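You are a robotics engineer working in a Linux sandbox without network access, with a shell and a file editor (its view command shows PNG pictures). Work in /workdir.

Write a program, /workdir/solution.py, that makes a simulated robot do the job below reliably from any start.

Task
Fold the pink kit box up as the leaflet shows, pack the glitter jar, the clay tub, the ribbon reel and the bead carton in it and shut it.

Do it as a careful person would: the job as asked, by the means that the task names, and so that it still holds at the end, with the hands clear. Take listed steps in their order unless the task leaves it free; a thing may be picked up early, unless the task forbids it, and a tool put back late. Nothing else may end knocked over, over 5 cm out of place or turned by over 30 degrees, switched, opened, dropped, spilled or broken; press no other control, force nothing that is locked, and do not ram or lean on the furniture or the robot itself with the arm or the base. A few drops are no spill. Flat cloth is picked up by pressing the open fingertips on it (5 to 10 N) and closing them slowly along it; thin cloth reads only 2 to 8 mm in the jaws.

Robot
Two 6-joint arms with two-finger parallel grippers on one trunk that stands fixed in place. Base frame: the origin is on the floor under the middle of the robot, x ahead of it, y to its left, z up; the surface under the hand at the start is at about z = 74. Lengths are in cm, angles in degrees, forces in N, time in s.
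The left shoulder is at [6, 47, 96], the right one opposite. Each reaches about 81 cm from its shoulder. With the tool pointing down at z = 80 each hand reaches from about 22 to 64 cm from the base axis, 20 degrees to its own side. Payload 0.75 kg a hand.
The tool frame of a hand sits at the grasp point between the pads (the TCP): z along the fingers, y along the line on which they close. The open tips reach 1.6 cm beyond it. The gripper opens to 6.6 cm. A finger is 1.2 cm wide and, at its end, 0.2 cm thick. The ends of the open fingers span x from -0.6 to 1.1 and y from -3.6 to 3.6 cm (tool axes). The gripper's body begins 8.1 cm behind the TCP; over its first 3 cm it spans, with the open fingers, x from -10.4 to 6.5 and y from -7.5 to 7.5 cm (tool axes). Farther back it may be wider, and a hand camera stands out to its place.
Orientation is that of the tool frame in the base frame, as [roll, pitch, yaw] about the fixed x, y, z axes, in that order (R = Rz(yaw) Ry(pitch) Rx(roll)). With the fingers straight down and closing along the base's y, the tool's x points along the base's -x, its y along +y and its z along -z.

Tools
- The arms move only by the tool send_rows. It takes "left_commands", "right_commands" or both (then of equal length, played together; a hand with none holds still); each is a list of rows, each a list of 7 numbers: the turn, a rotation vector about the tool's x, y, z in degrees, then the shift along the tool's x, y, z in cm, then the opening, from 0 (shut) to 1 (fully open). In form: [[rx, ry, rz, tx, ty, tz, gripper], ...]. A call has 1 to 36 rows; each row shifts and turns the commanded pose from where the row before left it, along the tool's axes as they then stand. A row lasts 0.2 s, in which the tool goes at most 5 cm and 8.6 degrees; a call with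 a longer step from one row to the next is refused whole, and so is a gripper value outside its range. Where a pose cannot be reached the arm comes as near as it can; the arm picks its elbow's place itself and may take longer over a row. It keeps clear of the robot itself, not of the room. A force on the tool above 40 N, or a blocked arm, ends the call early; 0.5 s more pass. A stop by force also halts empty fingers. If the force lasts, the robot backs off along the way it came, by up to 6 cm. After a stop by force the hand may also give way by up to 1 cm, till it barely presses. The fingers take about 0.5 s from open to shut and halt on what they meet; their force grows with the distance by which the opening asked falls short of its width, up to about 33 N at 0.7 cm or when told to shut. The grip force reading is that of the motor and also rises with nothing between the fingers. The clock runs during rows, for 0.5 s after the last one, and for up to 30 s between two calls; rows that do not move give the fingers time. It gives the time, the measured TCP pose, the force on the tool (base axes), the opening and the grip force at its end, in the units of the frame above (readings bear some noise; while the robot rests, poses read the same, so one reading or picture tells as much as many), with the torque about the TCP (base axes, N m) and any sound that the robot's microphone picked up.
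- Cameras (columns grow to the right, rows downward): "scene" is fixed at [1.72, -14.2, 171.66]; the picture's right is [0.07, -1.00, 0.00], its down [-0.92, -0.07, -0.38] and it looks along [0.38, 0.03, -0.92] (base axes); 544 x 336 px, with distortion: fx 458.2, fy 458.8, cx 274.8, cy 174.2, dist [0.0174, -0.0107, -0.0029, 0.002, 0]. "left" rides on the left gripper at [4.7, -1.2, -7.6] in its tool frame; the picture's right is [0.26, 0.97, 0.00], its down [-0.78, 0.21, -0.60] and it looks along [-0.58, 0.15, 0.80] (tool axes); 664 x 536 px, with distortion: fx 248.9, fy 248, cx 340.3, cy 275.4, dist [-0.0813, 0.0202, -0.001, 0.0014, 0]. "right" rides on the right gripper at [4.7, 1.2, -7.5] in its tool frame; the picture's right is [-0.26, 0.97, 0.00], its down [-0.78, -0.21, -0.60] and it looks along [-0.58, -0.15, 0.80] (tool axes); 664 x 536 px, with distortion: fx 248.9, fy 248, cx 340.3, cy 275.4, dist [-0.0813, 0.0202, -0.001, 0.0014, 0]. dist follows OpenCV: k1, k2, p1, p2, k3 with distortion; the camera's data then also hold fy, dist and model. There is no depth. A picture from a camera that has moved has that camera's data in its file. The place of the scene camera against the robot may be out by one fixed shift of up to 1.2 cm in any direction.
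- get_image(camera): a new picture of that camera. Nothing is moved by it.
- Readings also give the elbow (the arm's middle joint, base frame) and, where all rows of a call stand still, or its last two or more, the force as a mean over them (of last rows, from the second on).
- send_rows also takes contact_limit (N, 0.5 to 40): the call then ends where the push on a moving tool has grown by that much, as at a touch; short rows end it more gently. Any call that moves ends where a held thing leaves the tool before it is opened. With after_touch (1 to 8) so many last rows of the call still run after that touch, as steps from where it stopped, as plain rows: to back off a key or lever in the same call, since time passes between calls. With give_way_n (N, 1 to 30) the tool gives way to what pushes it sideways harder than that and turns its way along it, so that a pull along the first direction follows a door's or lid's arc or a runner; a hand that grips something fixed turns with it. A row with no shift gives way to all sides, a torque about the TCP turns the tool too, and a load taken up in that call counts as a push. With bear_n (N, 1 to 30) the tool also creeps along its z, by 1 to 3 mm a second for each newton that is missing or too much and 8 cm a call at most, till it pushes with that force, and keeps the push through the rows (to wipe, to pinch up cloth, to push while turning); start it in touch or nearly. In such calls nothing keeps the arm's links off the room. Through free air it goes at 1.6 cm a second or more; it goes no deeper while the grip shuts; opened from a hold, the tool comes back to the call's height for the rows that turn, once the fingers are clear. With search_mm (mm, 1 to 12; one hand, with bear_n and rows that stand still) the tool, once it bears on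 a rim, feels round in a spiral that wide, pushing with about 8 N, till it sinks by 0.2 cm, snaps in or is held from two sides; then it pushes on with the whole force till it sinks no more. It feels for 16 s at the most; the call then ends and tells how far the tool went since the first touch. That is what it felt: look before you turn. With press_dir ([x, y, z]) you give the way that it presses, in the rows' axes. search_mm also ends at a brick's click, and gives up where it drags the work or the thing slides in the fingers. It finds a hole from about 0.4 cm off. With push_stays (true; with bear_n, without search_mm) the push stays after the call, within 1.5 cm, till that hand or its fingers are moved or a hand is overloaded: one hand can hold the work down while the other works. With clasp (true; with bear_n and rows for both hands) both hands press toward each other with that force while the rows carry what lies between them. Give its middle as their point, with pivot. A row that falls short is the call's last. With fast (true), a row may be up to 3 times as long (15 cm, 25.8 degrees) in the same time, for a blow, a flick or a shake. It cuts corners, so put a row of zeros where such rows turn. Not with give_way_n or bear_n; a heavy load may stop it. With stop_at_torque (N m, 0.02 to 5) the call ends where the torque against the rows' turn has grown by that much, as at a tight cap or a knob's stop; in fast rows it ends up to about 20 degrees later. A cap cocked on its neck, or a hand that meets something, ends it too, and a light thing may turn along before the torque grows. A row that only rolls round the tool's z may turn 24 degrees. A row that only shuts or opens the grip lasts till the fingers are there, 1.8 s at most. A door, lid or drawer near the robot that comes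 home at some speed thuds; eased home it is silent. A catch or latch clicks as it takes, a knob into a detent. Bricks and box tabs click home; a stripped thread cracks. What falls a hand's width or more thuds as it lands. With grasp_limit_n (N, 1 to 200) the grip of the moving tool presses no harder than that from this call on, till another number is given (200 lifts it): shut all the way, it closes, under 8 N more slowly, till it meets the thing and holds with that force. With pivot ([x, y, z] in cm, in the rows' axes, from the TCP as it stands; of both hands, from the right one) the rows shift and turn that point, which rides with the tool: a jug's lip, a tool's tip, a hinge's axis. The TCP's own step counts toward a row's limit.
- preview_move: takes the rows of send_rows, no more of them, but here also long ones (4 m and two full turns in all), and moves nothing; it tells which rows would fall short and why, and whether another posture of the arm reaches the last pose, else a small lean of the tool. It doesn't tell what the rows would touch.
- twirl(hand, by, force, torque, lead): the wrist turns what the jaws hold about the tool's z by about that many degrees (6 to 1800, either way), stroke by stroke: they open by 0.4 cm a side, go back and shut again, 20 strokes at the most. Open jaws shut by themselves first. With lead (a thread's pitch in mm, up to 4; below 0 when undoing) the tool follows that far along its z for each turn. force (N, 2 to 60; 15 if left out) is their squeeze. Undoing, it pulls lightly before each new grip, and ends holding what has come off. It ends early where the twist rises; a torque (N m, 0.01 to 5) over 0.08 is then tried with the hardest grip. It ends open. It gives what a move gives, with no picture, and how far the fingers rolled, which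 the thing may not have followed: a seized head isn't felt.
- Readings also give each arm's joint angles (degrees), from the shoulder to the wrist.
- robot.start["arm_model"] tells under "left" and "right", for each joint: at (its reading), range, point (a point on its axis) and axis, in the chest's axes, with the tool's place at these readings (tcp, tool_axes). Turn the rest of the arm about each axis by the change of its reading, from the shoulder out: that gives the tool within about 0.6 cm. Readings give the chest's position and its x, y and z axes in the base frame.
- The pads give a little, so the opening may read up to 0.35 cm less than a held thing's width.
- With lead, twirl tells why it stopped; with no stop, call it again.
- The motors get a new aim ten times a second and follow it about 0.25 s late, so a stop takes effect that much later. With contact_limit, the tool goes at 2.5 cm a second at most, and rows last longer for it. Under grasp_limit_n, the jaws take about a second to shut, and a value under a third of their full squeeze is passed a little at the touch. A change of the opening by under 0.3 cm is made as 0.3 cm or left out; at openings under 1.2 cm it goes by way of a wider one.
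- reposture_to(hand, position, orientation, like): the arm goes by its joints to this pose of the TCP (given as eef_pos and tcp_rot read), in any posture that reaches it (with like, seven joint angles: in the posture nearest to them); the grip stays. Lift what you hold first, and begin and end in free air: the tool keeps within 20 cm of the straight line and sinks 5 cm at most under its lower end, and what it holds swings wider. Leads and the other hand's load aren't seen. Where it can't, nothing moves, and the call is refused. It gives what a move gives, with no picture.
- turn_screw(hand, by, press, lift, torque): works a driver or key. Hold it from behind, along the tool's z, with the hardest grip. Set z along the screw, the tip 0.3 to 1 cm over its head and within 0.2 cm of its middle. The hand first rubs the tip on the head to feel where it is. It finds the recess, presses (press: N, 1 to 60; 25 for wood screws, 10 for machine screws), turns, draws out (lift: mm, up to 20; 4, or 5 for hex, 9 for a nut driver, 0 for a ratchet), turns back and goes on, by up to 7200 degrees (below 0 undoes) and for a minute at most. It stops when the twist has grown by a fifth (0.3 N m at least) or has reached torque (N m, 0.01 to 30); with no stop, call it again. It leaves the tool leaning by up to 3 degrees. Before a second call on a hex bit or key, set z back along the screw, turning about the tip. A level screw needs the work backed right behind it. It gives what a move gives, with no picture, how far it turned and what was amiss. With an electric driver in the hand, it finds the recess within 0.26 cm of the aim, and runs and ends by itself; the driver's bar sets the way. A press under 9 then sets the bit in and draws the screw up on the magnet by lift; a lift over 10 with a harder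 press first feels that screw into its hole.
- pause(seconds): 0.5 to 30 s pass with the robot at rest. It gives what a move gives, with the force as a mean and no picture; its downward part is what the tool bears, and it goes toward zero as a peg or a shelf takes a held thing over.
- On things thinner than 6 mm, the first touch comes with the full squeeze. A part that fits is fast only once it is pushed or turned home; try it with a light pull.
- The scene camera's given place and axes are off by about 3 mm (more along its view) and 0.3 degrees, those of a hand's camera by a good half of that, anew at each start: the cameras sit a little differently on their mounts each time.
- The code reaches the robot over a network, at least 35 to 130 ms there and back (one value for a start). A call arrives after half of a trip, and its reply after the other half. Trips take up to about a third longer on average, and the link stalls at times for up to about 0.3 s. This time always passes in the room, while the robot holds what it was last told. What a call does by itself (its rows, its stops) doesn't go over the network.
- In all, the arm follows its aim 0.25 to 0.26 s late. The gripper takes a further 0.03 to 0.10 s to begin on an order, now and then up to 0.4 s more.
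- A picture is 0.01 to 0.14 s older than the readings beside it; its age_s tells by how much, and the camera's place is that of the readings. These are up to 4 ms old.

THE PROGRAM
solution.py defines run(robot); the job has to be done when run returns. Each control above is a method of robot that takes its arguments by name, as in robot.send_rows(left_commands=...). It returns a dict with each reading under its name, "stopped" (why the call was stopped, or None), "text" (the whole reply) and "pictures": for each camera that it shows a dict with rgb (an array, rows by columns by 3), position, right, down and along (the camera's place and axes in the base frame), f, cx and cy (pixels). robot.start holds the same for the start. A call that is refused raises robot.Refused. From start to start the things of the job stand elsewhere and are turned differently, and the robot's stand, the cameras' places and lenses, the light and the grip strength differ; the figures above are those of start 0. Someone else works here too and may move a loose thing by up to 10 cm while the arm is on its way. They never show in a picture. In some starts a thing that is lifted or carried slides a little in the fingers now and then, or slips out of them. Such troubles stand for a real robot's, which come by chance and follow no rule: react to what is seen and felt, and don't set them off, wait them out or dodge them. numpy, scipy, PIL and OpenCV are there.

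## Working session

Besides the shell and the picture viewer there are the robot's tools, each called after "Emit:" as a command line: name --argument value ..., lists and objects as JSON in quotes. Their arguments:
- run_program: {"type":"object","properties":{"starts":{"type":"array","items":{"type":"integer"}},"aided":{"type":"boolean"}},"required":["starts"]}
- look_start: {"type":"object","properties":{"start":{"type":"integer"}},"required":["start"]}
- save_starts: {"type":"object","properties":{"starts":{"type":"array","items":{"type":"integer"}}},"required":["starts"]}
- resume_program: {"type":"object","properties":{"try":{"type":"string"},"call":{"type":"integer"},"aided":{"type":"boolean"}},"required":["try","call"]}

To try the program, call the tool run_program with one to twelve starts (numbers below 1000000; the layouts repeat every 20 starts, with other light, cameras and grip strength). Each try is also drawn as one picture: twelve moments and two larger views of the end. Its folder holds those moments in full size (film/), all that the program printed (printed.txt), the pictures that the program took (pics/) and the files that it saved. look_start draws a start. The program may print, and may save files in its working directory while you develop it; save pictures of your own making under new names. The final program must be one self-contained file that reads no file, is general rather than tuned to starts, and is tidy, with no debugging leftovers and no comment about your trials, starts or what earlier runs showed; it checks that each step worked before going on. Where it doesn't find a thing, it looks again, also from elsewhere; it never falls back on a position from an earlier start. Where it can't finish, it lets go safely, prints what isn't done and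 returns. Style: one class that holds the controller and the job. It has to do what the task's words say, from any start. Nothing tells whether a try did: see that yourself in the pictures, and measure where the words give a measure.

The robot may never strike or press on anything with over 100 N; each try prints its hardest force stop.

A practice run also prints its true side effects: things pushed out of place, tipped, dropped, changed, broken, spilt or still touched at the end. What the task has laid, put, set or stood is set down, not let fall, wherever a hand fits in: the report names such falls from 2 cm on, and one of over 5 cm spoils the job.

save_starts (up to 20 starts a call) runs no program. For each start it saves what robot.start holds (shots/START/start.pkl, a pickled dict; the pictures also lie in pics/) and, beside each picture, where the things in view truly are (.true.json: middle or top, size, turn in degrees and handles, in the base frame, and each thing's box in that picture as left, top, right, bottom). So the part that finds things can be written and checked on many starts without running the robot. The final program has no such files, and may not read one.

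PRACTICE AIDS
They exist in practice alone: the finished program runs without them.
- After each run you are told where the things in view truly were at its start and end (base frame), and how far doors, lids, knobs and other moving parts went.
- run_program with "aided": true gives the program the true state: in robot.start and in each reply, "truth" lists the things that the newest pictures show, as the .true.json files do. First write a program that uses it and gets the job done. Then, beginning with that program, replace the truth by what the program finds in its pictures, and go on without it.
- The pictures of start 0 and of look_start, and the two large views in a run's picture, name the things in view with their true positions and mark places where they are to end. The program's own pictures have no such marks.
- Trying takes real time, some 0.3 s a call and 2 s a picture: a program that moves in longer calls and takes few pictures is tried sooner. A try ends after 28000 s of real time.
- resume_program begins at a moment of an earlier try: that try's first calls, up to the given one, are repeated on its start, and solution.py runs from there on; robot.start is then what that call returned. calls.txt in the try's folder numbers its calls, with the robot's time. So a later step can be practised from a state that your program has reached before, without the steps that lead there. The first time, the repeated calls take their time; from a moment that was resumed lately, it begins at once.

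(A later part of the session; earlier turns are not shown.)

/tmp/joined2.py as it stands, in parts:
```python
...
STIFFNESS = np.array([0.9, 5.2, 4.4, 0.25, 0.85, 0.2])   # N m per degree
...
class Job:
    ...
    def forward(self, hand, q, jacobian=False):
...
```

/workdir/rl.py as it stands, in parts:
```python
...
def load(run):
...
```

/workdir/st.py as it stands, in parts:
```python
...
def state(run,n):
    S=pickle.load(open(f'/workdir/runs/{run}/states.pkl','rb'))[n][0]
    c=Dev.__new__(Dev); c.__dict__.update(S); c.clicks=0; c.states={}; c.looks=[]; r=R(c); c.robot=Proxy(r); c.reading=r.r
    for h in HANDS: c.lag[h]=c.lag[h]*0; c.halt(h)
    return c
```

```bash
cd /workdir && cat > t22.py <<'E'
import pickle,numpy as np,sys
np.set_printoptions(precision=2,suppress=True,linewidth=200)
for run,h in (('054_start8','left'),('054_start12','right'),('054_start12','left'),('054_start14','left'),('054_start14','right')):
    S=pickle.load(open(f'runs/{run}/states.pkl','rb')); ks=sorted(S)
    print(run,h)
    for k in ks[::6]: print(k,S[k][0]['lag'][h][0],S[k][0]['lag'][h][1])
E
python3 t22.py
```

```text
054_start8 left
39 [-0.11 -0.6  -0.32  0.01 -0.39 -0.35] [0.13 0.54 0.38 0.37 0.17 0.07]
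104 [-0.11 -0.6  -0.32  0.01 -0.39 -0.35] [0.13 0.54 0.38 0.37 0.17 0.07]
174 [-0.   -0.36 -0.54 -0.02 -0.49 -0.19] [ 0.17  0.41 -0.05  0.3   0.23  0.15]
281 [ 0.   -0.67 -0.57 -0.03  0.07 -0.4 ] [ 0.29  0.16 -0.13  0.54  0.34  0.41]
372 [-0.02  0.06 -1.07 -0.03  0.1  -0.21] [ 0.17  0.71 -0.43  0.03  0.34 -0.11]
493 [ 0.22 -0.33 -1.02 -0.01  0.09  0.4 ] [ 0.24  0.47 -0.32 -0.11  0.34  0.16]
627 [ 0.04 -0.87 -0.65 -0.76 -1.21 -0.87] [ 0.89 -0.53  0.5  -0.23 -0.21 -0.21]
054_start12 right
40 [ 0.12 -0.39 -0.63 -0.24 -0.19  0.51] [ 0.05  0.4  -0.03 -0.61  0.32  0.19]
113 [ 0.01 -0.57 -0.74 -0.39 -0.24  0.06] [ 0.36  0.44 -0.1  -0.44  0.08  0.6 ]
183 [ 0.21 -1.74  0.51 -0.43 -0.98 -0.38] [ 0.51 -0.55  1.35 -0.51 -0.13  0.35]
270 [ 1.08 -1.51  1.49 -0.77 -2.22  0.2 ] [ 1.36 -0.51  1.55 -0.65 -1.12  1.01]
388 [ 1.05 -2.79  2.4  -1.31 -1.81  0.09] [ 1.88 -0.71  2.98 -0.55 -1.11  0.8 ]
494 [ 0.63 -2.1   3.2  -0.83 -1.8  -0.98] [ 1.06 -0.05  3.87  0.6  -1.11  0.26]
627 [ 0.71 -2.33  3.28 -0.66 -2.05 -0.97] [ 1.22 -0.52  4.19  0.94 -1.22  0.62]
760 [ 1.32 -1.54  2.12  0.16 -0.99 -1.78] [ 2.43  0.08  3.34  2.57 -0.69 -1.01]
054_start12 left
40 [-0.33 -0.72 -0.97  0.64  0.48 -0.53] [-0.19  0.39 -0.4   0.75  0.64 -0.23]
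113 [-0.29 -0.69 -0.93  0.54  0.31 -0.13] [-0.11  0.45 -0.32  0.56  0.55 -0.03]
183 [-0.13 -0.5  -1.13  0.61 -0.06 -0.18] [ 0.02  0.1  -0.72  0.68  0.6  -0.06]
270 [-0.35 -0.83 -0.92  0.57 -0.52 -0.37] [-0.15 -0.24 -0.3   0.61  0.64 -0.15]
388 [ 0.01 -0.36 -0.5   0.26 -0.33  0.07] [ 0.13  0.28  0.15  0.27 -0.07  0.18]
494 [ 0.51 -0.21 -0.47 -0.19 -0.38  0.8 ] [ 0.13  0.58  0.21 -0.64 -0.34  0.54]
627 [-0.18  0.06 -1.15 -0.2   0.16  0.03] [-0.22  0.94 -0.25 -0.46  0.44  0.58]
760 [ 0.17 -0.47  0.11  1.2  -0.09 -0.68] [0.42 0.41 0.78 0.84 0.39 0.03]
054_start14 left
41 [ 0.02 -0.62 -0.93 -0.11 -0.3   0.32] [ 0.26  0.7   0.05 -0.03  0.23  0.56]
106 [ 0.02 -0.62 -0.93 -0.11 -0.3   0.32] [ 0.26  0.7   0.05 -0.03  0.23  0.56]
175 [-0.27 -0.45 -1.03 -0.06  0.04 -0.04] [-0.06  0.58 -0.14  0.09  0.5   0.38]
263 [-0.23 -0.53 -1.02  0.07 -0.19 -0.15] [-0.15  0.45 -0.13  0.2   0.46  0.33]
387 [-0.02 -0.19 -0.93 -0.32 -0.11  0.25] [-0.04  0.67  0.18 -0.1   0.12  0.41]
488 [-0.37 -0.11 -0.88 -0.09 -0.15  0.27] [-0.4   0.84  0.29 -0.6   0.6   0.05]
600 [-0.1  -0.33 -0.45 -0.61 -0.34  0.59] [ 0.03  0.54  0.29 -0.71  0.39  0.91]
054_start14 right
41 [ 0.3  -0.83 -0.1  -0.23 -0.75  0.03] [ 0.96 -0.3   0.43  0.37 -0.37  0.98]
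106 [ 0.33 -1.84  0.01 -0.42 -0.97  0.29] [ 0.52 -0.12  0.89 -0.02 -0.45  0.5 ]
175 [ 0.37 -1.41 -0.38 -0.14 -0.53 -0.05] [ 0.48  0.41 -0.06  0.02 -0.33  0.63]
263 [ 0.4  -1.24 -0.36 -0.14 -0.72  0.06] [ 0.38 -0.08  0.59  0.25 -0.7   0.52]
387 [-0.01 -1.03 -0.03 -0.34 -1.08 -1.28] [ 0.52  0.52  0.6   0.42 -0.56  0.02]
488 [ 0.63 -1.07 -0.98 -0.16 -0.63 -0.7 ] [ 0.34  0.22  0.06  0.82 -0.26  0.26]
600 [-0.2  -1.44 -0.5  -0.33 -0.74 -1.15] [ 0.62 -0.94  0.88  1.04 -0.48  0.44]
```

```bash
cd /workdir && cat > t23.py <<'E'
from st import *
run,h=sys.argv[1:3]
S=pickle.load(open(f'/workdir/runs/{run}/stiff.pkl','rb')); n0=min(pickle.load(open(f'/workdir/runs/{run}/states.pkl','rb'))); c=state(run,n0)
log={int(l.split()[0][1:]):l.split()[1] for l in open(f'/workdir/runs/{run}/log.txt') if l.startswith('#') and len(l.split())>2}
prev=None
for hh,dq,tau,push,q,n in S:
    if hh!=h: continue
    res=dq-tau/STIFFNESS; J=c.forward(h,q,True)[2]; x=J@res
    if prev is None or np.abs(x[:3]-prev[:3]).max()>float(sys.argv[3]): print(n,log.get(n),x,'push',np.round(push)); prev=x
E
python3 t23.py 054_start12 right 0.4 | head -70
```

```text
2 travel [-0.48  0.19  0.2   0.1   0.53  0.22] push [0. 0. 0.]
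4 travel [ 0.71 -0.06 -0.04  0.03 -1.1  -0.55] push [0. 0. 0.]
6 travel [-0.4  -0.2  -0.09 -0.79  0.4   0.41] push [0. 0. 0.]
8 travel [ 0.81 -0.14  0.29  0.5  -0.38 -1.92] push [0. 0. 0.]
10 travel [ 0.33  0.47 -0.02  0.63 -0.56 -0.31] push [0. 0. 0.]
12 travel [-0.31 -0.27 -0.05 -0.84  0.44  0.  ] push [0. 0. 0.]
14 travel [ 0.4   0.34  0.01  0.36 -0.27 -0.51] push [0. 0. 0.]
16 travel [ 0.17  0.34  0.75 -0.03 -0.45  0.54] push [0. 0. 0.]
38 travel [ 0.53  0.45  0.19  0.95 -1.02 -0.45] push [0. 0. 0.]
41 travel [-0.12 -0.4  -0.72 -0.83  0.36 -0.18] push [0. 0. 0.]
43 prise [-0.63 -0.68 -1.78 -1.91  0.82  1.13] push [ 0.  0. -8.]
44 prise [ 1.44 -1.56 -1.31 -1.49 -1.56  0.36] push [ 0.  0. -8.]
45 prise [-1.32  1.41 -0.9   0.68  2.02 -0.42] push [-1.  1. -5.]
46 prise [-0.15  0.54 -1.01  0.34  0.43 -0.55] push [-1.  1. -5.]
47 prise [-2.57  0.24 -1.92 -2.19  3.22  1.5 ] push [ -2.   1. -12.]
48 prise [-0.06 -1.27 -2.58 -2.48  0.39  1.77] push [  0.   0. -12.]
52 let_go [-0.78  0.58 -0.53 -0.12  0.85  0.05] push [0. 0. 0.]
53 let_go [ 0.53  0.12  0.92  0.27 -1.19 -0.33] push [0. 0. 0.]
56 travel [ 0.16  0.43  0.45  0.62 -0.49 -0.26] push [0. 0. 0.]
59 travel [-0.49 -0.39 -0.87 -0.75  0.53  0.96] push [0. 0. 0.]
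60 approach [ 0.1  -0.85 -0.7  -0.97  0.25  0.39] push [0. 0. 0.]
61 approach [-1.25 -1.53 -2.84 -3.75  1.95  0.9 ] push [  0.   0. -12.]
62 slide_box [ 1.44 -0.87 -1.8  -0.29 -0.85  2.04] push [  0.   0. -12.]
63 leave_hold [-1.14 -0.06 -0.11 -0.62  1.44 -0.65] push [0. 0. 0.]
64 leave_hold [ 0.26  0.54  0.52  0.76 -0.87  0.16] push [0. 0. 0.]
65 leave_hold [ 0.57  0.29  1.08  0.48 -1.05 -0.12] push [0. 0. 0.]
66 travel [ 0.15  0.16  1.1   0.47 -0.82 -0.63] push [0. 0. 0.]
69 travel [-0.11 -0.44 -0.73 -1.18  0.65 -0.32] push [0. 0. 0.]
70 approach [ 0.96  0.31  0.02  0.67 -1.63 -0.36] push [0. 0. 0.]
71 prise [-0.97 -1.14 -2.15 -2.69  1.64  0.56] push [ 0.  0. -8.]
72 prise [ 1.06 -0.77 -1.11 -0.6  -1.34 -1.26] push [ 0.  0. -8.]
73 prise [-0.25  0.65 -0.59  0.45  0.54 -0.78] push [-1.  1. -5.]
74 prise [ 0.25  0.6  -0.79  0.68 -0.69 -0.4 ] push [-1.  1. -5.]
75 prise [-2.56  0.49 -1.4  -1.82  3.03  1.16] push [ -2.   1. -12.]
76 prise [-1.24 -0.62 -1.2  -1.89  2.05  0.98] push [  0.   0. -12.]
77 prise [-1.91 -1.76 -2.91 -1.09  4.19 -3.39] push [  0.   0. -10.]
79 prise [ 0.72  0.33  0.9   1.16 -1.32 -0.75] push [ 0.  0. -2.]
80 prise [ 0.74 -0.09  0.96  0.14 -1.21 -0.6 ] push [0. 0. 0.]
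81 travel [-0.17  0.52  0.97  1.09 -0.47 -0.46] push [0. 0. 0.]
84 travel [-0.18 -0.26 -0.75 -0.73  0.6   0.04] push [0. 0. 0.]
86 approach [-1.36 -1.38 -4.13 -2.22  3.65  0.33] push [  0.   0. -16.]
87 stroke [-2.31 -0.93 -2.66 -3.39  3.52  0.37] push [  0.   0. -16.]
88 stroke [-6.48 -0.56 -6.54 -0.01 10.04 -6.63] push [  0.   0. -16.]
90 stroke [ 0.53 -0.01  1.46  0.62 -0.95 -0.76] push [0. 0. 0.]
91 travel [-0.59 -0.59  0.38 -1.11  1.04 -0.6 ] push [0. 0. 0.]
94 travel [-0.08 -0.53 -0.94 -1.27  0.48  0.3 ] push [0. 0. 0.]
96 approach [-1.62 -1.36 -4.2  -2.4   3.64  0.56] push [  0.   0. -16.]
97 stroke [-3.01 -0.07 -2.34 -3.09  4.03  1.44] push [  0.   0. -16.]
98 stroke [-6.46 -0.66 -6.14 -1.56 10.48 -4.83] push [  0.   0. -16.]
100 stroke [ 0.79  0.25  1.46  1.03 -1.29 -0.22] push [0. 0. 0.]
101 travel [-0.6  -0.46  0.28 -0.88  1.01 -0.69] push [0. 0. 0.]
104 travel [ 0.27 -0.64 -0.73 -0.98  0.05 -0.42] push [0. 0. 0.]
105 approach [ 1.28 -0.16 -0.15  0.45 -1.68 -2.38] push [0. 0. 0.]
106 clamp [ 0.63 -0.89 -0.1  -1.42 -1.68 -0.06] push [0. 0. 0.]
107 clamp [-0.39 -1.25 -1.63 -3.54  0.09  0.69] push [0. 0. 0.]
108 slide_box [ 0.99 -0.09 -0.52  0.32 -2.32 -0.02] push [0. 0. 0.]
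109 leave_hold [-0.26 -0.49 -0.65 -1.54  0.3   0.86] push [0. 0. 0.]
110 leave_hold [-0.02  0.67  1.94  1.49 -0.79  0.57] push [0. 0. 0.]
111 travel [-0.38 -0.15  0.34 -0.95 -0.01  0.31] push [0. 0. 0.]
114 travel [-0.06 -0.35 -0.8  -1.2   0.55  0.25] push [0. 0. 0.]
116 approach [-1.34 -2.17 -4.66 -3.79  4.14 -0.03] push [  0.   0. -16.]
117 stroke [-1.57 -0.98 -2.51 -3.35  2.42  1.23] push [  0.   0. -16.]
118 stroke [-3.72 -0.82 -4.16 -2.12  6.26 -1.78] push [  0.   0. -16.]
120 stroke [ 1.16 -0.21  1.39  0.68 -1.58 -0.66] push [0. 0. 0.]
121 travel [-0.34 -0.65  0.36 -1.48  1.1  -0.68] push [0. 0. 0.]
124 travel [ 0.37 -0.23 -0.5  -0.86 -0.47  0.79] push [0. 0. 0.]
125 approach [-0.07 -0.63 -0.81 -1.26  0.52  0.55] push [0. 0. 0.]
126 approach [-1.07 -2.37 -4.37 -3.92  3.8  -0.45] push [  0.   0. -16.]
127 stroke [-2.71 -0.93 -2.74 -4.11  4.11  1.2 ] push [  0.   0. -16.]
128 stroke [-4.42 -0.97 -4.74 -1.2   7.56 -4.08] push [  0.   0. -16.]Traceback (most recent call last):
  File "/workdir/t23.py", line 9, in <module>
    if prev is None or np.abs(x[:3]-prev[:3]).max()>float(sys.argv[3]): print(n,log.get(n),x,'push',np.round(push)); prev=x
                                                                        ~~~~~^^^^^^^^^^^^^^^^^^^^^^^^^^^^^^^^^^^^^^
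BrokenPipeError: [Errno 32] Broken pipe
```

```bash
cd /workdir && cat > t23.py <<'E'
from st import *
for a in sys.argv[1:]:
    run,h=a.split(':')
    S=pickle.load(open(f'/workdir/runs/{run}/stiff.pkl','rb')); n0=min(pickle.load(open(f'/workdir/runs/{run}/states.pkl','rb'))); c=state(run,n0)
    log={int(l.split()[0][1:]):l.split()[1] for l in open(f'/workdir/runs/{run}/log.txt') if l.startswith('#') and len(l.split())>2}
    F=[(n,dq,tau,c.forward(h,q,True)[2]) for hh,dq,tau,push,q,n in S if hh==h and log.get(n) in('travel',) ]
    dq=np.array([f[1] for f in F]); tau=np.array([f[2] for f in F])
    # stiffness from successive differences
    d,t=np.diff(dq,axis=0),np.diff(tau,axis=0); k=(t*t).sum(0)/(d*t).sum(0); print(a,'K',k,'res',np.std(d-t/k,0)/1.41,'tau sd',tau.std(0))
    X=np.array([f[3]@(f[1]-f[2]/k) for f in F]); N=np.array([f[0] for f in F])
    for lo in range(0,N.max(),60):
        m=(N>=lo)&(N<lo+60)
        if m.any(): print(' ',lo,m.sum(),X[m].mean(0),X[m].std(0)[:3])
    print([l.split()[0]+l[60:75] for l in open(f'/workdir/runs/{run}/log.txt') if 0])
E
python3 t23.py 054_start12:right 054_start8:left; grep -n -B1 -A1 '!!' runs/054_start8/log.txt | cut -c1-120 | head -20
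```

```text
054_start12:right K [ -2.53  -1.77  -4.86  -0.88 179.53  -0.3 ] res [0.21 0.57 0.39 0.35 0.42 0.38] tau sd [0.28 0.43 1.32 0.15 0.92 0.03]
  0 12 [ 0.04 -0.16 -0.14 -0.6   0.1  -0.08] [0.13 0.14 0.29]
  60 10 [ 0.11 -0.    0.15 -0.09 -0.36 -0.16] [0.12 0.18 0.34]
  120 12 [-0.08 -0.07  0.16 -0.35 -0.26  0.18] [0.24 0.13 0.41]
  180 12 [-0.54  0.07 -0.34 -0.57 -0.16  0.5 ] [0.24 0.24 0.38]
  240 11 [-0.64  0.41  0.23  0.3  -1.23  0.83] [0.31 0.4  0.86]
  300 13 [-0.83  0.17  0.09 -0.25 -1.2   1.28] [0.29 0.16 0.45]
  360 6 [-1.47  0.58 -0.68 -1.21  0.55  1.47] [0.35 0.39 0.37]
  420 16 [-1.32  0.16 -1.09 -1.15  0.83  0.84] [0.42 0.25 0.66]
  480 7 [-1.37  0.34 -0.96 -0.43  0.96  0.99] [0.22 0.27 0.6 ]
  540 12 [-1.38  0.43 -0.5   0.17  0.08  0.84] [0.09 0.2  0.67]
  600 12 [-1.41  0.41 -0.84 -0.45  0.69  0.88] [0.21 0.41 0.62]
  660 16 [-1.67  0.72 -1.15 -0.18  1.34  1.37] [0.34 0.29 0.41]
  720 12 [-1.64  0.86 -0.89  0.13  0.99  2.15] [0.27 0.22 0.53]
[]
054_start8:left K [ 12.19   7.51  -4.17  -3.59 -20.01   0.25] res [0.24 0.53 0.38 0.32 0.31 0.37] tau sd [0.32 0.43 1.37 0.13 0.99 0.03]
  0 11 [ 0.03 -0.09  0.6  -0.76 -0.24  0.15] [0.18 0.17 0.8 ]
  120 2 [-0.07 -0.19  0.04 -0.43  0.11 -0.01] [0.15 0.05 0.41]
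  180 5 [ 0.02 -0.4  -0.03 -0.39 -0.2  -0.25] [0.18 0.16 0.37]
  240 5 [-0.16 -0.27  0.15 -0.52 -0.06 -0.2 ] [0.11 0.07 0.37]
  300 5 [ 0.06 -0.18  0.2  -0.44 -0.13 -0.24] [0.06 0.13 0.37]
  360 6 [ 0.08 -0.2   0.04 -0.13 -0.02 -0.12] [0.2  0.05 0.31]
  420 6 [ 0.06 -0.33  0.14 -0.11 -0.04 -0.02] [0.19 0.09 0.32]
  480 8 [ 0.06 -0.21 -0.06  0.24  0.04 -0.21] [0.14 0.05 0.24]
  540 10 [-0.15  0.02 -0.03  0.09 -0.26 -0.72] [0.14 0.11 0.29]
  600 6 [ 0.01 -0.2   0.22 -0.11 -1.07 -0.73] [0.19 0.11 0.35]
  660 10 [-0.38 -0.14 -0.33  0.3   0.28 -1.03] [0.39 0.2  0.31]
[]
156-#180 pause F-=-22 S-=144 B-=-22
157:!! a move ended early: stopped in row 2 (right hand): the force on the tool passed its limit at 47 N (the readings a
158-#181 stroke r [ 35.9 -12.6  76.8] e [0. 0. 0.] [0. 0. 0.] F [-1 -2  8] w 3.74 0.0 | F-=-7 S-=124 B-=-7 box=(40.4,-13
--
494-#532 carry l [39.2 -7.5 77.1] e [ 0.15  0.22 -0.34] [ 0.7 -0.3  0.1] F [0 0 2] w 3.14 7.8 | jar=(38.7,-7.8,76.5,1)
495:!! a move ended early: stopped in row 4 (left hand): the force on the tool changed by as much as was asked; the comm
496-#533 set_down l [39.1 -7.6 76.5] e [0. 0. 0.] [0. 0. 0.] F [-1  2  0] w 3.14 7.5 | jar=(38.6,-7.9,76.0,0)
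--
585-#633 approach r [ 37.5 -17.6  88.8] e [ 0.11 -0.27  0.03] [-0.8  0.7 -1.1] F [-4 -2  2] w 0.0 17.4 | 
586:!! a move ended early: stopped in row 10 (right hand): the force on the tool passed its limit at 49 N (the readings 
587-#634 act r [ 38.3 -12.8  85.3] e [0. 0. 0.] [0. 0. 0.] F [1 0 1] w 5.28 0.1 | BW=65 W-=87 LID=62 B+=102 box=(34.6,-6
--
606-#653 act r [ 39.6 -12.7  83.7] e [ 1.55 -1.52  0.99] [ 0.5 -0.4 -1.6] F [ -6 -14  23] w 5.31 1.2 | FW=90 BW=64 B-=96
607:!! a move ended early: stopped in row 5 (right hand): the force on the tool passed its limit at 46 N (the readings a
608-#654 act r [ 39.9 -12.8  83.7] e [0. 0. 0.] [0. 0. 0.] F [ 0 -1  0] w 6.5 0.0 | FW=89 BW=66 B-=103 LID=61 B+=100 box
--
626-#672 act r [ 40.3 -11.6  83.9] e [ 1.87 -1.89  1.18] [ 0.3 -1.2 -0.7] F [ -8 -20  32] w 5.38 1.1 | FW=90 BW=64 B-=10
627:!! a move ended early: stopped in row 3 (right hand): the force on the tool passed its limit at 49 N (the readings a
628-#673 act r [ 40.6 -11.6  84. ] e [0. 0. 0.] [0. 0. 0.] F [ 1 -1  2] w 5.82 0.0 | BW=66 LID=61 B+=99 box=(35.2,-4.0,1
--
```

```bash
cd /workdir && sed -n 1,4p runs/054_start12/calls.txt | cut -c1-400; cat > t23.py <<'E'
from st import *
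for a in sys.argv[1:]:
    run,h=a.split(':')
    S=pickle.load(open(f'/workdir/runs/{run}/stiff.pkl','rb')); n0=min(pickle.load(open(f'/workdir/runs/{run}/states.pkl','rb'))); c=state(run,n0)
    F=[(n,dq,tau,c.forward(h,q,True)[2]) for hh,dq,tau,push,q,n in S if hh==h]
    dq=np.array([f[1] for f in F]); tau=np.array([f[2] for f in F])
    d,t=np.diff(dq,axis=0),np.diff(tau,axis=0); k=(t*t).sum(0)/(d*t).sum(0); print(a,'K',k,'res',np.median(abs(d-t/k),0),'tau sd',tau.std(0))
    X=np.array([f[3]@(f[1]-f[2]/k) for f in F]); N=np.array([f[0] for f in F])
    if len(sys.argv)<4:
      for lo in range(0,N.max(),60):
        m=(N>=lo)&(N<lo+60)
        if m.any(): print(' ',lo,m.sum(),X[m].mean(0),X[m].std(0)[:3])
E
python3 t23.py 054_start12:right 054_start8:left;  python3 t23.py 054_start{10,13,14}:{left,right}
```

```text
1 3.6 s send_rows
2 10.1 s send_rows
3 10.2 s get_image
4 13.1 s send_rows
054_start12:right K [ -1.42  -3.91  -6.08  -2.01 -10.08  -0.2 ] res [0.22 0.39 0.25 0.2  0.31 0.33] tau sd [0.52 2.66 1.64 0.35 0.99 0.06]
  0 22 [ 0.09 -0.12 -0.   -0.44 -0.08 -0.09] [0.15 0.16 0.3 ]
  60 46 [ 0.15 -0.05  0.14 -0.06 -0.36 -0.11] [0.27 0.2  0.41]
  120 41 [-0.03 -0.09  0.27 -0.05 -0.48  0.21] [0.25 0.2  0.47]
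  180 38 [-0.45  0.05 -0.09 -0.18 -0.62  0.43] [0.3  0.24 0.51]
  240 38 [-0.6   0.44  0.27  0.47 -1.24  0.92] [0.29 0.35 0.67]
  300 32 [-0.86  0.13  0.2  -0.22 -1.37  1.18] [0.3  0.24 0.55]
  360 19 [-1.7   0.86 -0.58 -0.99  1.54  1.14] [0.33 0.41 0.25]
  420 22 [-1.37  0.22 -1.05 -1.01  1.    0.66] [0.39 0.26 0.52]
  480 19 [-1.66  0.23 -0.95 -0.68  1.37  0.38] [0.44 0.33 0.49]
  540 12 [-1.37  0.47 -0.54  0.19  0.04  0.88] [0.1  0.22 0.56]
  600 17 [-1.38  0.59 -0.55 -0.33  0.85  0.54] [0.2  0.45 0.6 ]
  660 29 [-1.07  0.56 -0.5  -0.    0.68  0.71] [1.01 0.53 0.77]
  720 16 [-1.28  0.75 -0.59  0.22  0.67  1.63] [0.76 0.43 0.65]
054_start8:left K [-8.5  -4.7  -5.54 -1.32 55.26  1.65] res [0.12 0.51 0.33 0.19 0.25 0.27] tau sd [0.42 2.25 1.58 0.18 0.93 0.04]
  0 11 [ 0.02 -0.07  0.51 -0.68 -0.18  0.15] [0.17 0.13 0.8 ]
  120 5 [-0.11 -0.19  0.46 -0.69  0.11 -0.02] [0.11 0.05 0.52]
  180 14 [ 0.09 -0.34  0.31 -0.54 -0.33 -0.17] [0.19 0.16 0.63]
  240 13 [-0.05 -0.26  0.27 -0.59 -0.16 -0.27] [0.19 0.1  0.5 ]
  300 30 [ 0.07 -0.29  0.42 -0.52 -0.01 -0.11] [0.57 0.34 0.73]
  360 32 [-0.04 -0.33  0.25 -0.45  0.04 -0.22] [0.18 0.19 0.64]
  420 28 [-0.02 -0.47  0.45 -0.61 -0.07 -0.01] [0.17 0.23 0.6 ]
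  480 33 [-0.01 -0.32  0.17 -0.22 -0.04 -0.1 ] [0.2  0.18 0.55]
  540 39 [-0.26 -0.05  0.21 -0.28 -0.27 -0.79] [0.24 0.19 0.54]
  600 30 [-0.09 -0.34  0.68 -0.59 -1.47 -0.83] [0.22 0.22 0.73]
  660 26 [-0.75  0.   -0.5   0.43  0.27 -1.25] [0.44 0.31 0.62]
054_start10:left K [ -8.11  -5.    -5.77  -1.11 -22.23  -0.67] res [0.13 0.6  0.36 0.22 0.43 0.27] tau sd [0.65 2.41 1.89 0.31 1.23 0.04]
054_start10:right K [  -2.66   -4.63   -3.23   -1.98 -296.33   -0.38] res [0.18 0.6  0.26 0.2  0.34 0.28] tau sd [0.42 2.9  1.93 0.25 1.14 0.05]
054_start13:left K [-32.55  -4.67  -8.5   -1.6   -8.7    1.16] res [0.12 0.45 0.35 0.23 0.3  0.31] tau sd [0.5  2.33 1.89 0.26 1.06 0.04]
054_start13:right K [ -1.74  -3.83  -4.02  -2.18 -25.88  -0.18] res [0.24 0.49 0.24 0.2  0.31 0.32] tau sd [0.47 2.75 1.55 0.29 1.1  0.06]
054_start14:left K [ -7.72  -4.64  -5.23  -1.06 -89.13  -0.37] res [0.1  0.52 0.27 0.21 0.28 0.26] tau sd [0.56 2.26 1.86 0.24 1.1  0.04]
054_start14:right K [ -1.84  -3.49  -3.68  -1.65 -24.36  -0.4 ] res [0.2  0.47 0.28 0.26 0.3  0.4 ] tau sd [0.52 3.   1.69 0.39 1.02 0.07]
```

```bash
cd /workdir; wc -l new/*.py; cat new/a_head.py
```

```text
  213 new/a_head.py
  290 new/b_core.py
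  422 new/c_see.py
  733 new/d_steps.py
   31 new/e_run.py
  113 new/z_dev.py
 1802 total
"""Fold the pink kit box, pack the four goods in it and shut it."""
from contextlib import suppress
from functools import partial
from itertools import groupby, product

import cv2
import numpy as np
from scipy.ndimage import map_coordinates
from scipy.optimize import least_squares

HANDS = ("left", "right")
JOINTS = [0, 1, 3, 4, 5, 6]
TABLE = 74.0
BOARD = TABLE + 0.9
TIP = 1.6             # finger ends beyond the TCP
SPAN = 6.6            # full opening
WRIST = 20.0          # wrist behind the TCP
ARM = 61.0            # the wrist gets no farther from the shoulder
AMPLE = 1.5           # slack beyond which one way is as good as another
STIFFNESS = np.array([0.9, 5.2, 4.4, 0.25, 0.85, 0.2])   # N m per degree
STAND = (18.0, 83.4)  # front and top of the plate that the arms stand on
UP = np.array([0.0, 0.0, 1.0])

# The gripper as blocks (middle, half size) in tool axes, about the middle between the finger ends.
BODY = np.array([[(0, 0, -10.4), (3.3, 7.5, 0.7)], [(5.5, 0, -9.4), (1.0, 3.3, 1.1)],
                 [(-7.5, 0, -13.2), (4.0, 3.0, 1.8)], [(0, 0, -16.5), (3.5, 3.8, 5.5)]])
FINGER = np.array([[(0, 0.45, -1), (1.0, 0.35, 1)], [(0, 0.95, -3), (1.8, 0.7, 1)],
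                   [(0, 1.5, -5), (2.5, 1.1, 1)], [(0, 1.6, -7.9), (2.7, 1.1, 1.9)]])
GRID = np.array(list(product((-1, 0, 1), (-1, -0.5, 0, 0.5, 1), (-1, 1))))

# The blank, flat, about the middle of its base: x across it, y toward the front wall, z = 0 inside the card.
HALF = 0.15           # half the card's thickness
CREASES = {           # panel: parent, a point of its crease, the way it points when flat, its length
    "side+": ("base", (8.65, 0), (1, 0), 4.51), "side-": ("base", (-8.65, 0), (-1, 0), 4.51),
    "front ear+": ("side+", (10.96, 7.35), (0, 1), 5.96), "front ear-": ("side-", (-10.96, 7.35), (0, 1), 5.96),
    "back ear+": ("side+", (10.96, -7.35), (0, -1), 5.18), "back ear-": ("side-", (-10.96, -7.35), (0, -1), 5.18),
    "front": ("base", (0, 7.65), (0, 1), 4.51), "top": ("front", (0, 12.16), (0, 1), 0.69),
    "inner": ("top", (0, 12.85), (0, 1), 4.4), "back": ("base", (0, -7.65), (0, -1), 4.49),
    "lid": ("back", (0, -12.14), (0, -1), 14.26), "flap": ("lid", (0, -26.4), (0, -1), 3.72),
    "wing+": ("lid", (8.2, -20.5), (1, 0), 3.7), "wing-": ("lid", (-8.2, -20.5), (-1, 0), 3.7)}
OUTLINES = {          # clockwise, for x > 0
    "base": [(8.65, 7.65), (8.65, -7.65)],
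    "side": [(8.65, 7.35), (13.16, 7.35), (13.16, -7.35), (8.65, -7.35)],
    "front ear": [(8.95, 7.35), (8.95, 13.31), (11.97, 13.31), (12.97, 11.29), (12.97, 7.35)],
    "back ear": [(12.97, -7.35), (12.97, -10.52), (11.96, -12.53), (8.95, -12.53), (8.95, -7.35)],
    "front": [(8.8, 12.16), (8.8, 7.65)],
    "top": [(8.38, 12.85), (8.38, 12.16)],
    "inner": [(3.15, 17.25), (3.15, 17.56), (6.45, 17.56), (6.45, 17.25), (8.1, 17.25), (8.38, 12.85)],
    "back": [(8.65, -7.65), (8.65, -12.14)],
    "lid": [(8.2, -12.14), (8.2, -26.4)],
    "wing": [(8.2, -12.72), (9.57, -13.29), (10.66, -14.54), (11.9, -16.78), (11.9, -24.34), (8.2, -25.8)],
    "flap": [(7.72, -26.4), (6.58, -30.12)]}
PANELS = ["base", *CREASES]
LOCKED = {"side+": 89.5, "side-": 89.5, "front ear+": 90.0, "front ear-": 90.0, "front": 89.5, "top": 88.0, "inner": 92.5}
CELL, CORNER = 0.05, np.array([-14.0, -31.0])   # raster of the flat blank
HOLDS = list(product((0, -4), (0, 10, 20, 30), (1, -1)))   # ways to hold the front wall: place along it, lean, flip

GOODS = {             # length, width, height, hue in degrees, least saturation, grip in N
    "ribbon reel": (4.7, 4.7, 2.1, 277, 0.25, 8), "glitter jar": (3.4, 3.4, 3.3, 42, 0.53, 8),
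    "bead carton": (5.0, 3.6, 2.2, 217, 0.22, 6), "clay tub": (4.4, 4.4, 3.1, 120, 0.25, 8)}
SLOTS = {"ribbon reel": (-3.4, -3.6), "glitter jar": (3.0, -2.8), "bead carton": (-3.4, 2.0), "clay tub": (3.4, 2.2)}


def vec(*values):
    return np.array(values, float)


def unit(v):
    v = np.asarray(v, float)
    return v / np.linalg.norm(v, axis=-1, keepdims=True)


def cs(angle):
    """Cosine and sine of an angle in degrees."""
    return vec(np.cos(np.radians(angle)), np.sin(np.radians(angle)))


def turn(v):
    """Rotation matrix of a rotation vector in degrees."""
    return cv2.Rodrigues(np.radians(np.asarray(v, float)))[0]


def turn_of(matrix):
    """Rotation vector, in degrees, of a rotation matrix."""
    skew = vec(matrix[2, 1] - matrix[1, 2], matrix[0, 2] - matrix[2, 0], matrix[1, 0] - matrix[0, 1]) / 2
    sine, cosine = np.linalg.norm(skew), (np.trace(matrix) - 1) / 2
    if sine < 1e-4:
        return np.degrees(skew if cosine > 0 else cv2.Rodrigues(matrix)[0].ravel())
    return np.degrees(np.arctan2(sine, cosine)) * skew / sine


def from_rpy(angles):
    return turn([0, 0, angles[2]]) @ turn([0, angles[1], 0]) @ turn([angles[0], 0, 0])


def nearest_rotation(matrix):
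    u, _, v = np.linalg.svd(matrix)
    return u @ v


def tool_axes(along, closing):
    z = unit(along)
    y = unit(np.asarray(closing, float) - z * np.dot(closing, z))
    return np.c_[np.cross(y, z), y, z]


DOWN = tool_axes([0, 0, -1], [0, 1, 0])
GAZE = unit([-0.17, 0, 1])   # the middle of what a hand's camera sees past its fingers


def blocks(opening):
    finger = FINGER + [[(0, opening / 2, 0), (0, 0, 0)]]
    return np.r_[BODY, finger, finger * [[(1, -1, 1), (1, 1, 1)]]]


def hull(pos, rot, opening):
    """Points on the surface of a gripper."""
    parts = blocks(opening)
    return (parts[:, :1] + parts[:, 1:] * GRID + (0, 0, TIP)).reshape(-1, 3) @ rot.T + pos


def gap(points, pos, rot, opening):
    """Distance, up to 5 cm, from a gripper to the nearest of some points."""
    parts = blocks(opening)
    local = (points - pos) @ rot - (0, 0, TIP)
    local = local[(abs(local - (-2.5, 0, -11)) < (14, 12.5, 16)).all(1)]
    out = abs(local[:, None] - parts[:, 0]) - parts[:, 1]
    return (np.linalg.norm(np.maximum(out, 0), axis=2) + np.minimum(out.max(2), 0)).min(initial=5.0)


def outline(panel):
    """The corners of a panel of the flat blank, clockwise."""
    right = np.array(OUTLINES[panel.rstrip("+-")], float)
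    left = right[::-1] * (-1, 1)
    return {"+": right, "-": left}.get(panel[-1], np.r_[right, left])


def blank_raster():
    """Which panel, counted from 1, covers each cell of the flat blank."""
    raster = np.zeros((1000, 560), np.uint8)
    for number, panel in enumerate(PANELS, 1):
        cv2.fillPoly(raster, [np.round((outline(panel) - CORNER) / CELL).astype(np.int32)], number)
    return raster


RASTER = blank_raster()


def panel_at(points):
    cell = np.clip((points[..., :2] - CORNER) / CELL + 0.5, 0, (559, 999)).astype(int)
    return RASTER[cell[..., 1], cell[..., 0]]


def rim(panel):
    """Points along a panel's edges, the edges' directions, and which of them are cut rather than creased."""
    corners, points, ways = np.c_[outline(panel), np.zeros(len(outline(panel)))], [], []
    for a, b in zip(corners, np.roll(corners, -1, 0)):
        length = np.linalg.norm(b - a)
        for s in np.linspace(0.3, length - 0.3, int(length / 0.3)) if length > 1.2 else []:
            points.append(a + (b - a) * s / length)
            ways.append((b - a) / length)
    points, ways = np.array(points), np.array(ways)
    return points, ways, panel_at(points + 0.1 * np.cross(UP, ways)) == 0


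RIMS = {panel: rim(panel) for panel in PANELS}
MESH = np.array(list(product(np.arange(-12.6, 13, 1.2), np.arange(-29.6, 17.5, 1.2), [0])))
FACES = {panel: MESH[panel_at(MESH) == number] for number, panel in enumerate(PANELS, 1)}


def project(view, points):
    """Pixels (column, row) of some points; far outside the picture for points that it cannot show."""
    local = (points - view["pos"]) @ view["rot"]
    depth = np.maximum(local[..., 2], 1e-3)
    x, y = local[..., 0] / depth, local[..., 1] / depth
    r2 = x * x + y * y
    k1, k2, p1, p2, k3 = view["dist"]
    radial = 1 + r2 * (k1 + r2 * (k2 + r2 * k3))
    pixels = np.stack([x * radial + 2 * p1 * x * y + p2 * (r2 + 2 * x * x),
                       y * radial + 2 * p2 * x * y + p1 * (r2 + 2 * y * y)], -1) * view["focal"] + view["middle"]
    return np.where((r2 < 4)[..., None], pixels, -99.0)


def rays(view, pixels):
    """Directions, in the base frame, of some pixels."""
    lens = vec([view["focal"][0], 0, view["middle"][0]], [0, view["focal"][1], view["middle"][1]], [0, 0, 1])
    flat = cv2.undistortPoints(np.asarray(pixels, float).reshape(-1, 1, 2), lens, view["dist"]).reshape(-1, 2)
    return np.c_[flat, np.ones(len(flat))] @ view["rot"].T


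def on_level(view, pixels, height):
    """Where the rays of some pixels meet a level plane."""
    ways = rays(view, pixels)
    return view["pos"] + ways * ((height - view["pos"][2]) / np.minimum(ways[:, 2:], -1e-3))


def sample(image, pixels, outside=np.nan):
    return map_coordinates(image, [pixels[..., 1], pixels[..., 0]], order=1, cval=outside)


def tinge(light):
    """How much redder than green a pixel of that brightness has to be to count as card."""
    return 5 + 0.15 * np.minimum(light, 130)


class Unfinished(Exception):
    """A step of the job could not be done."""


class Slipped(Unfinished):
    """What the fingers held has left them."""
```

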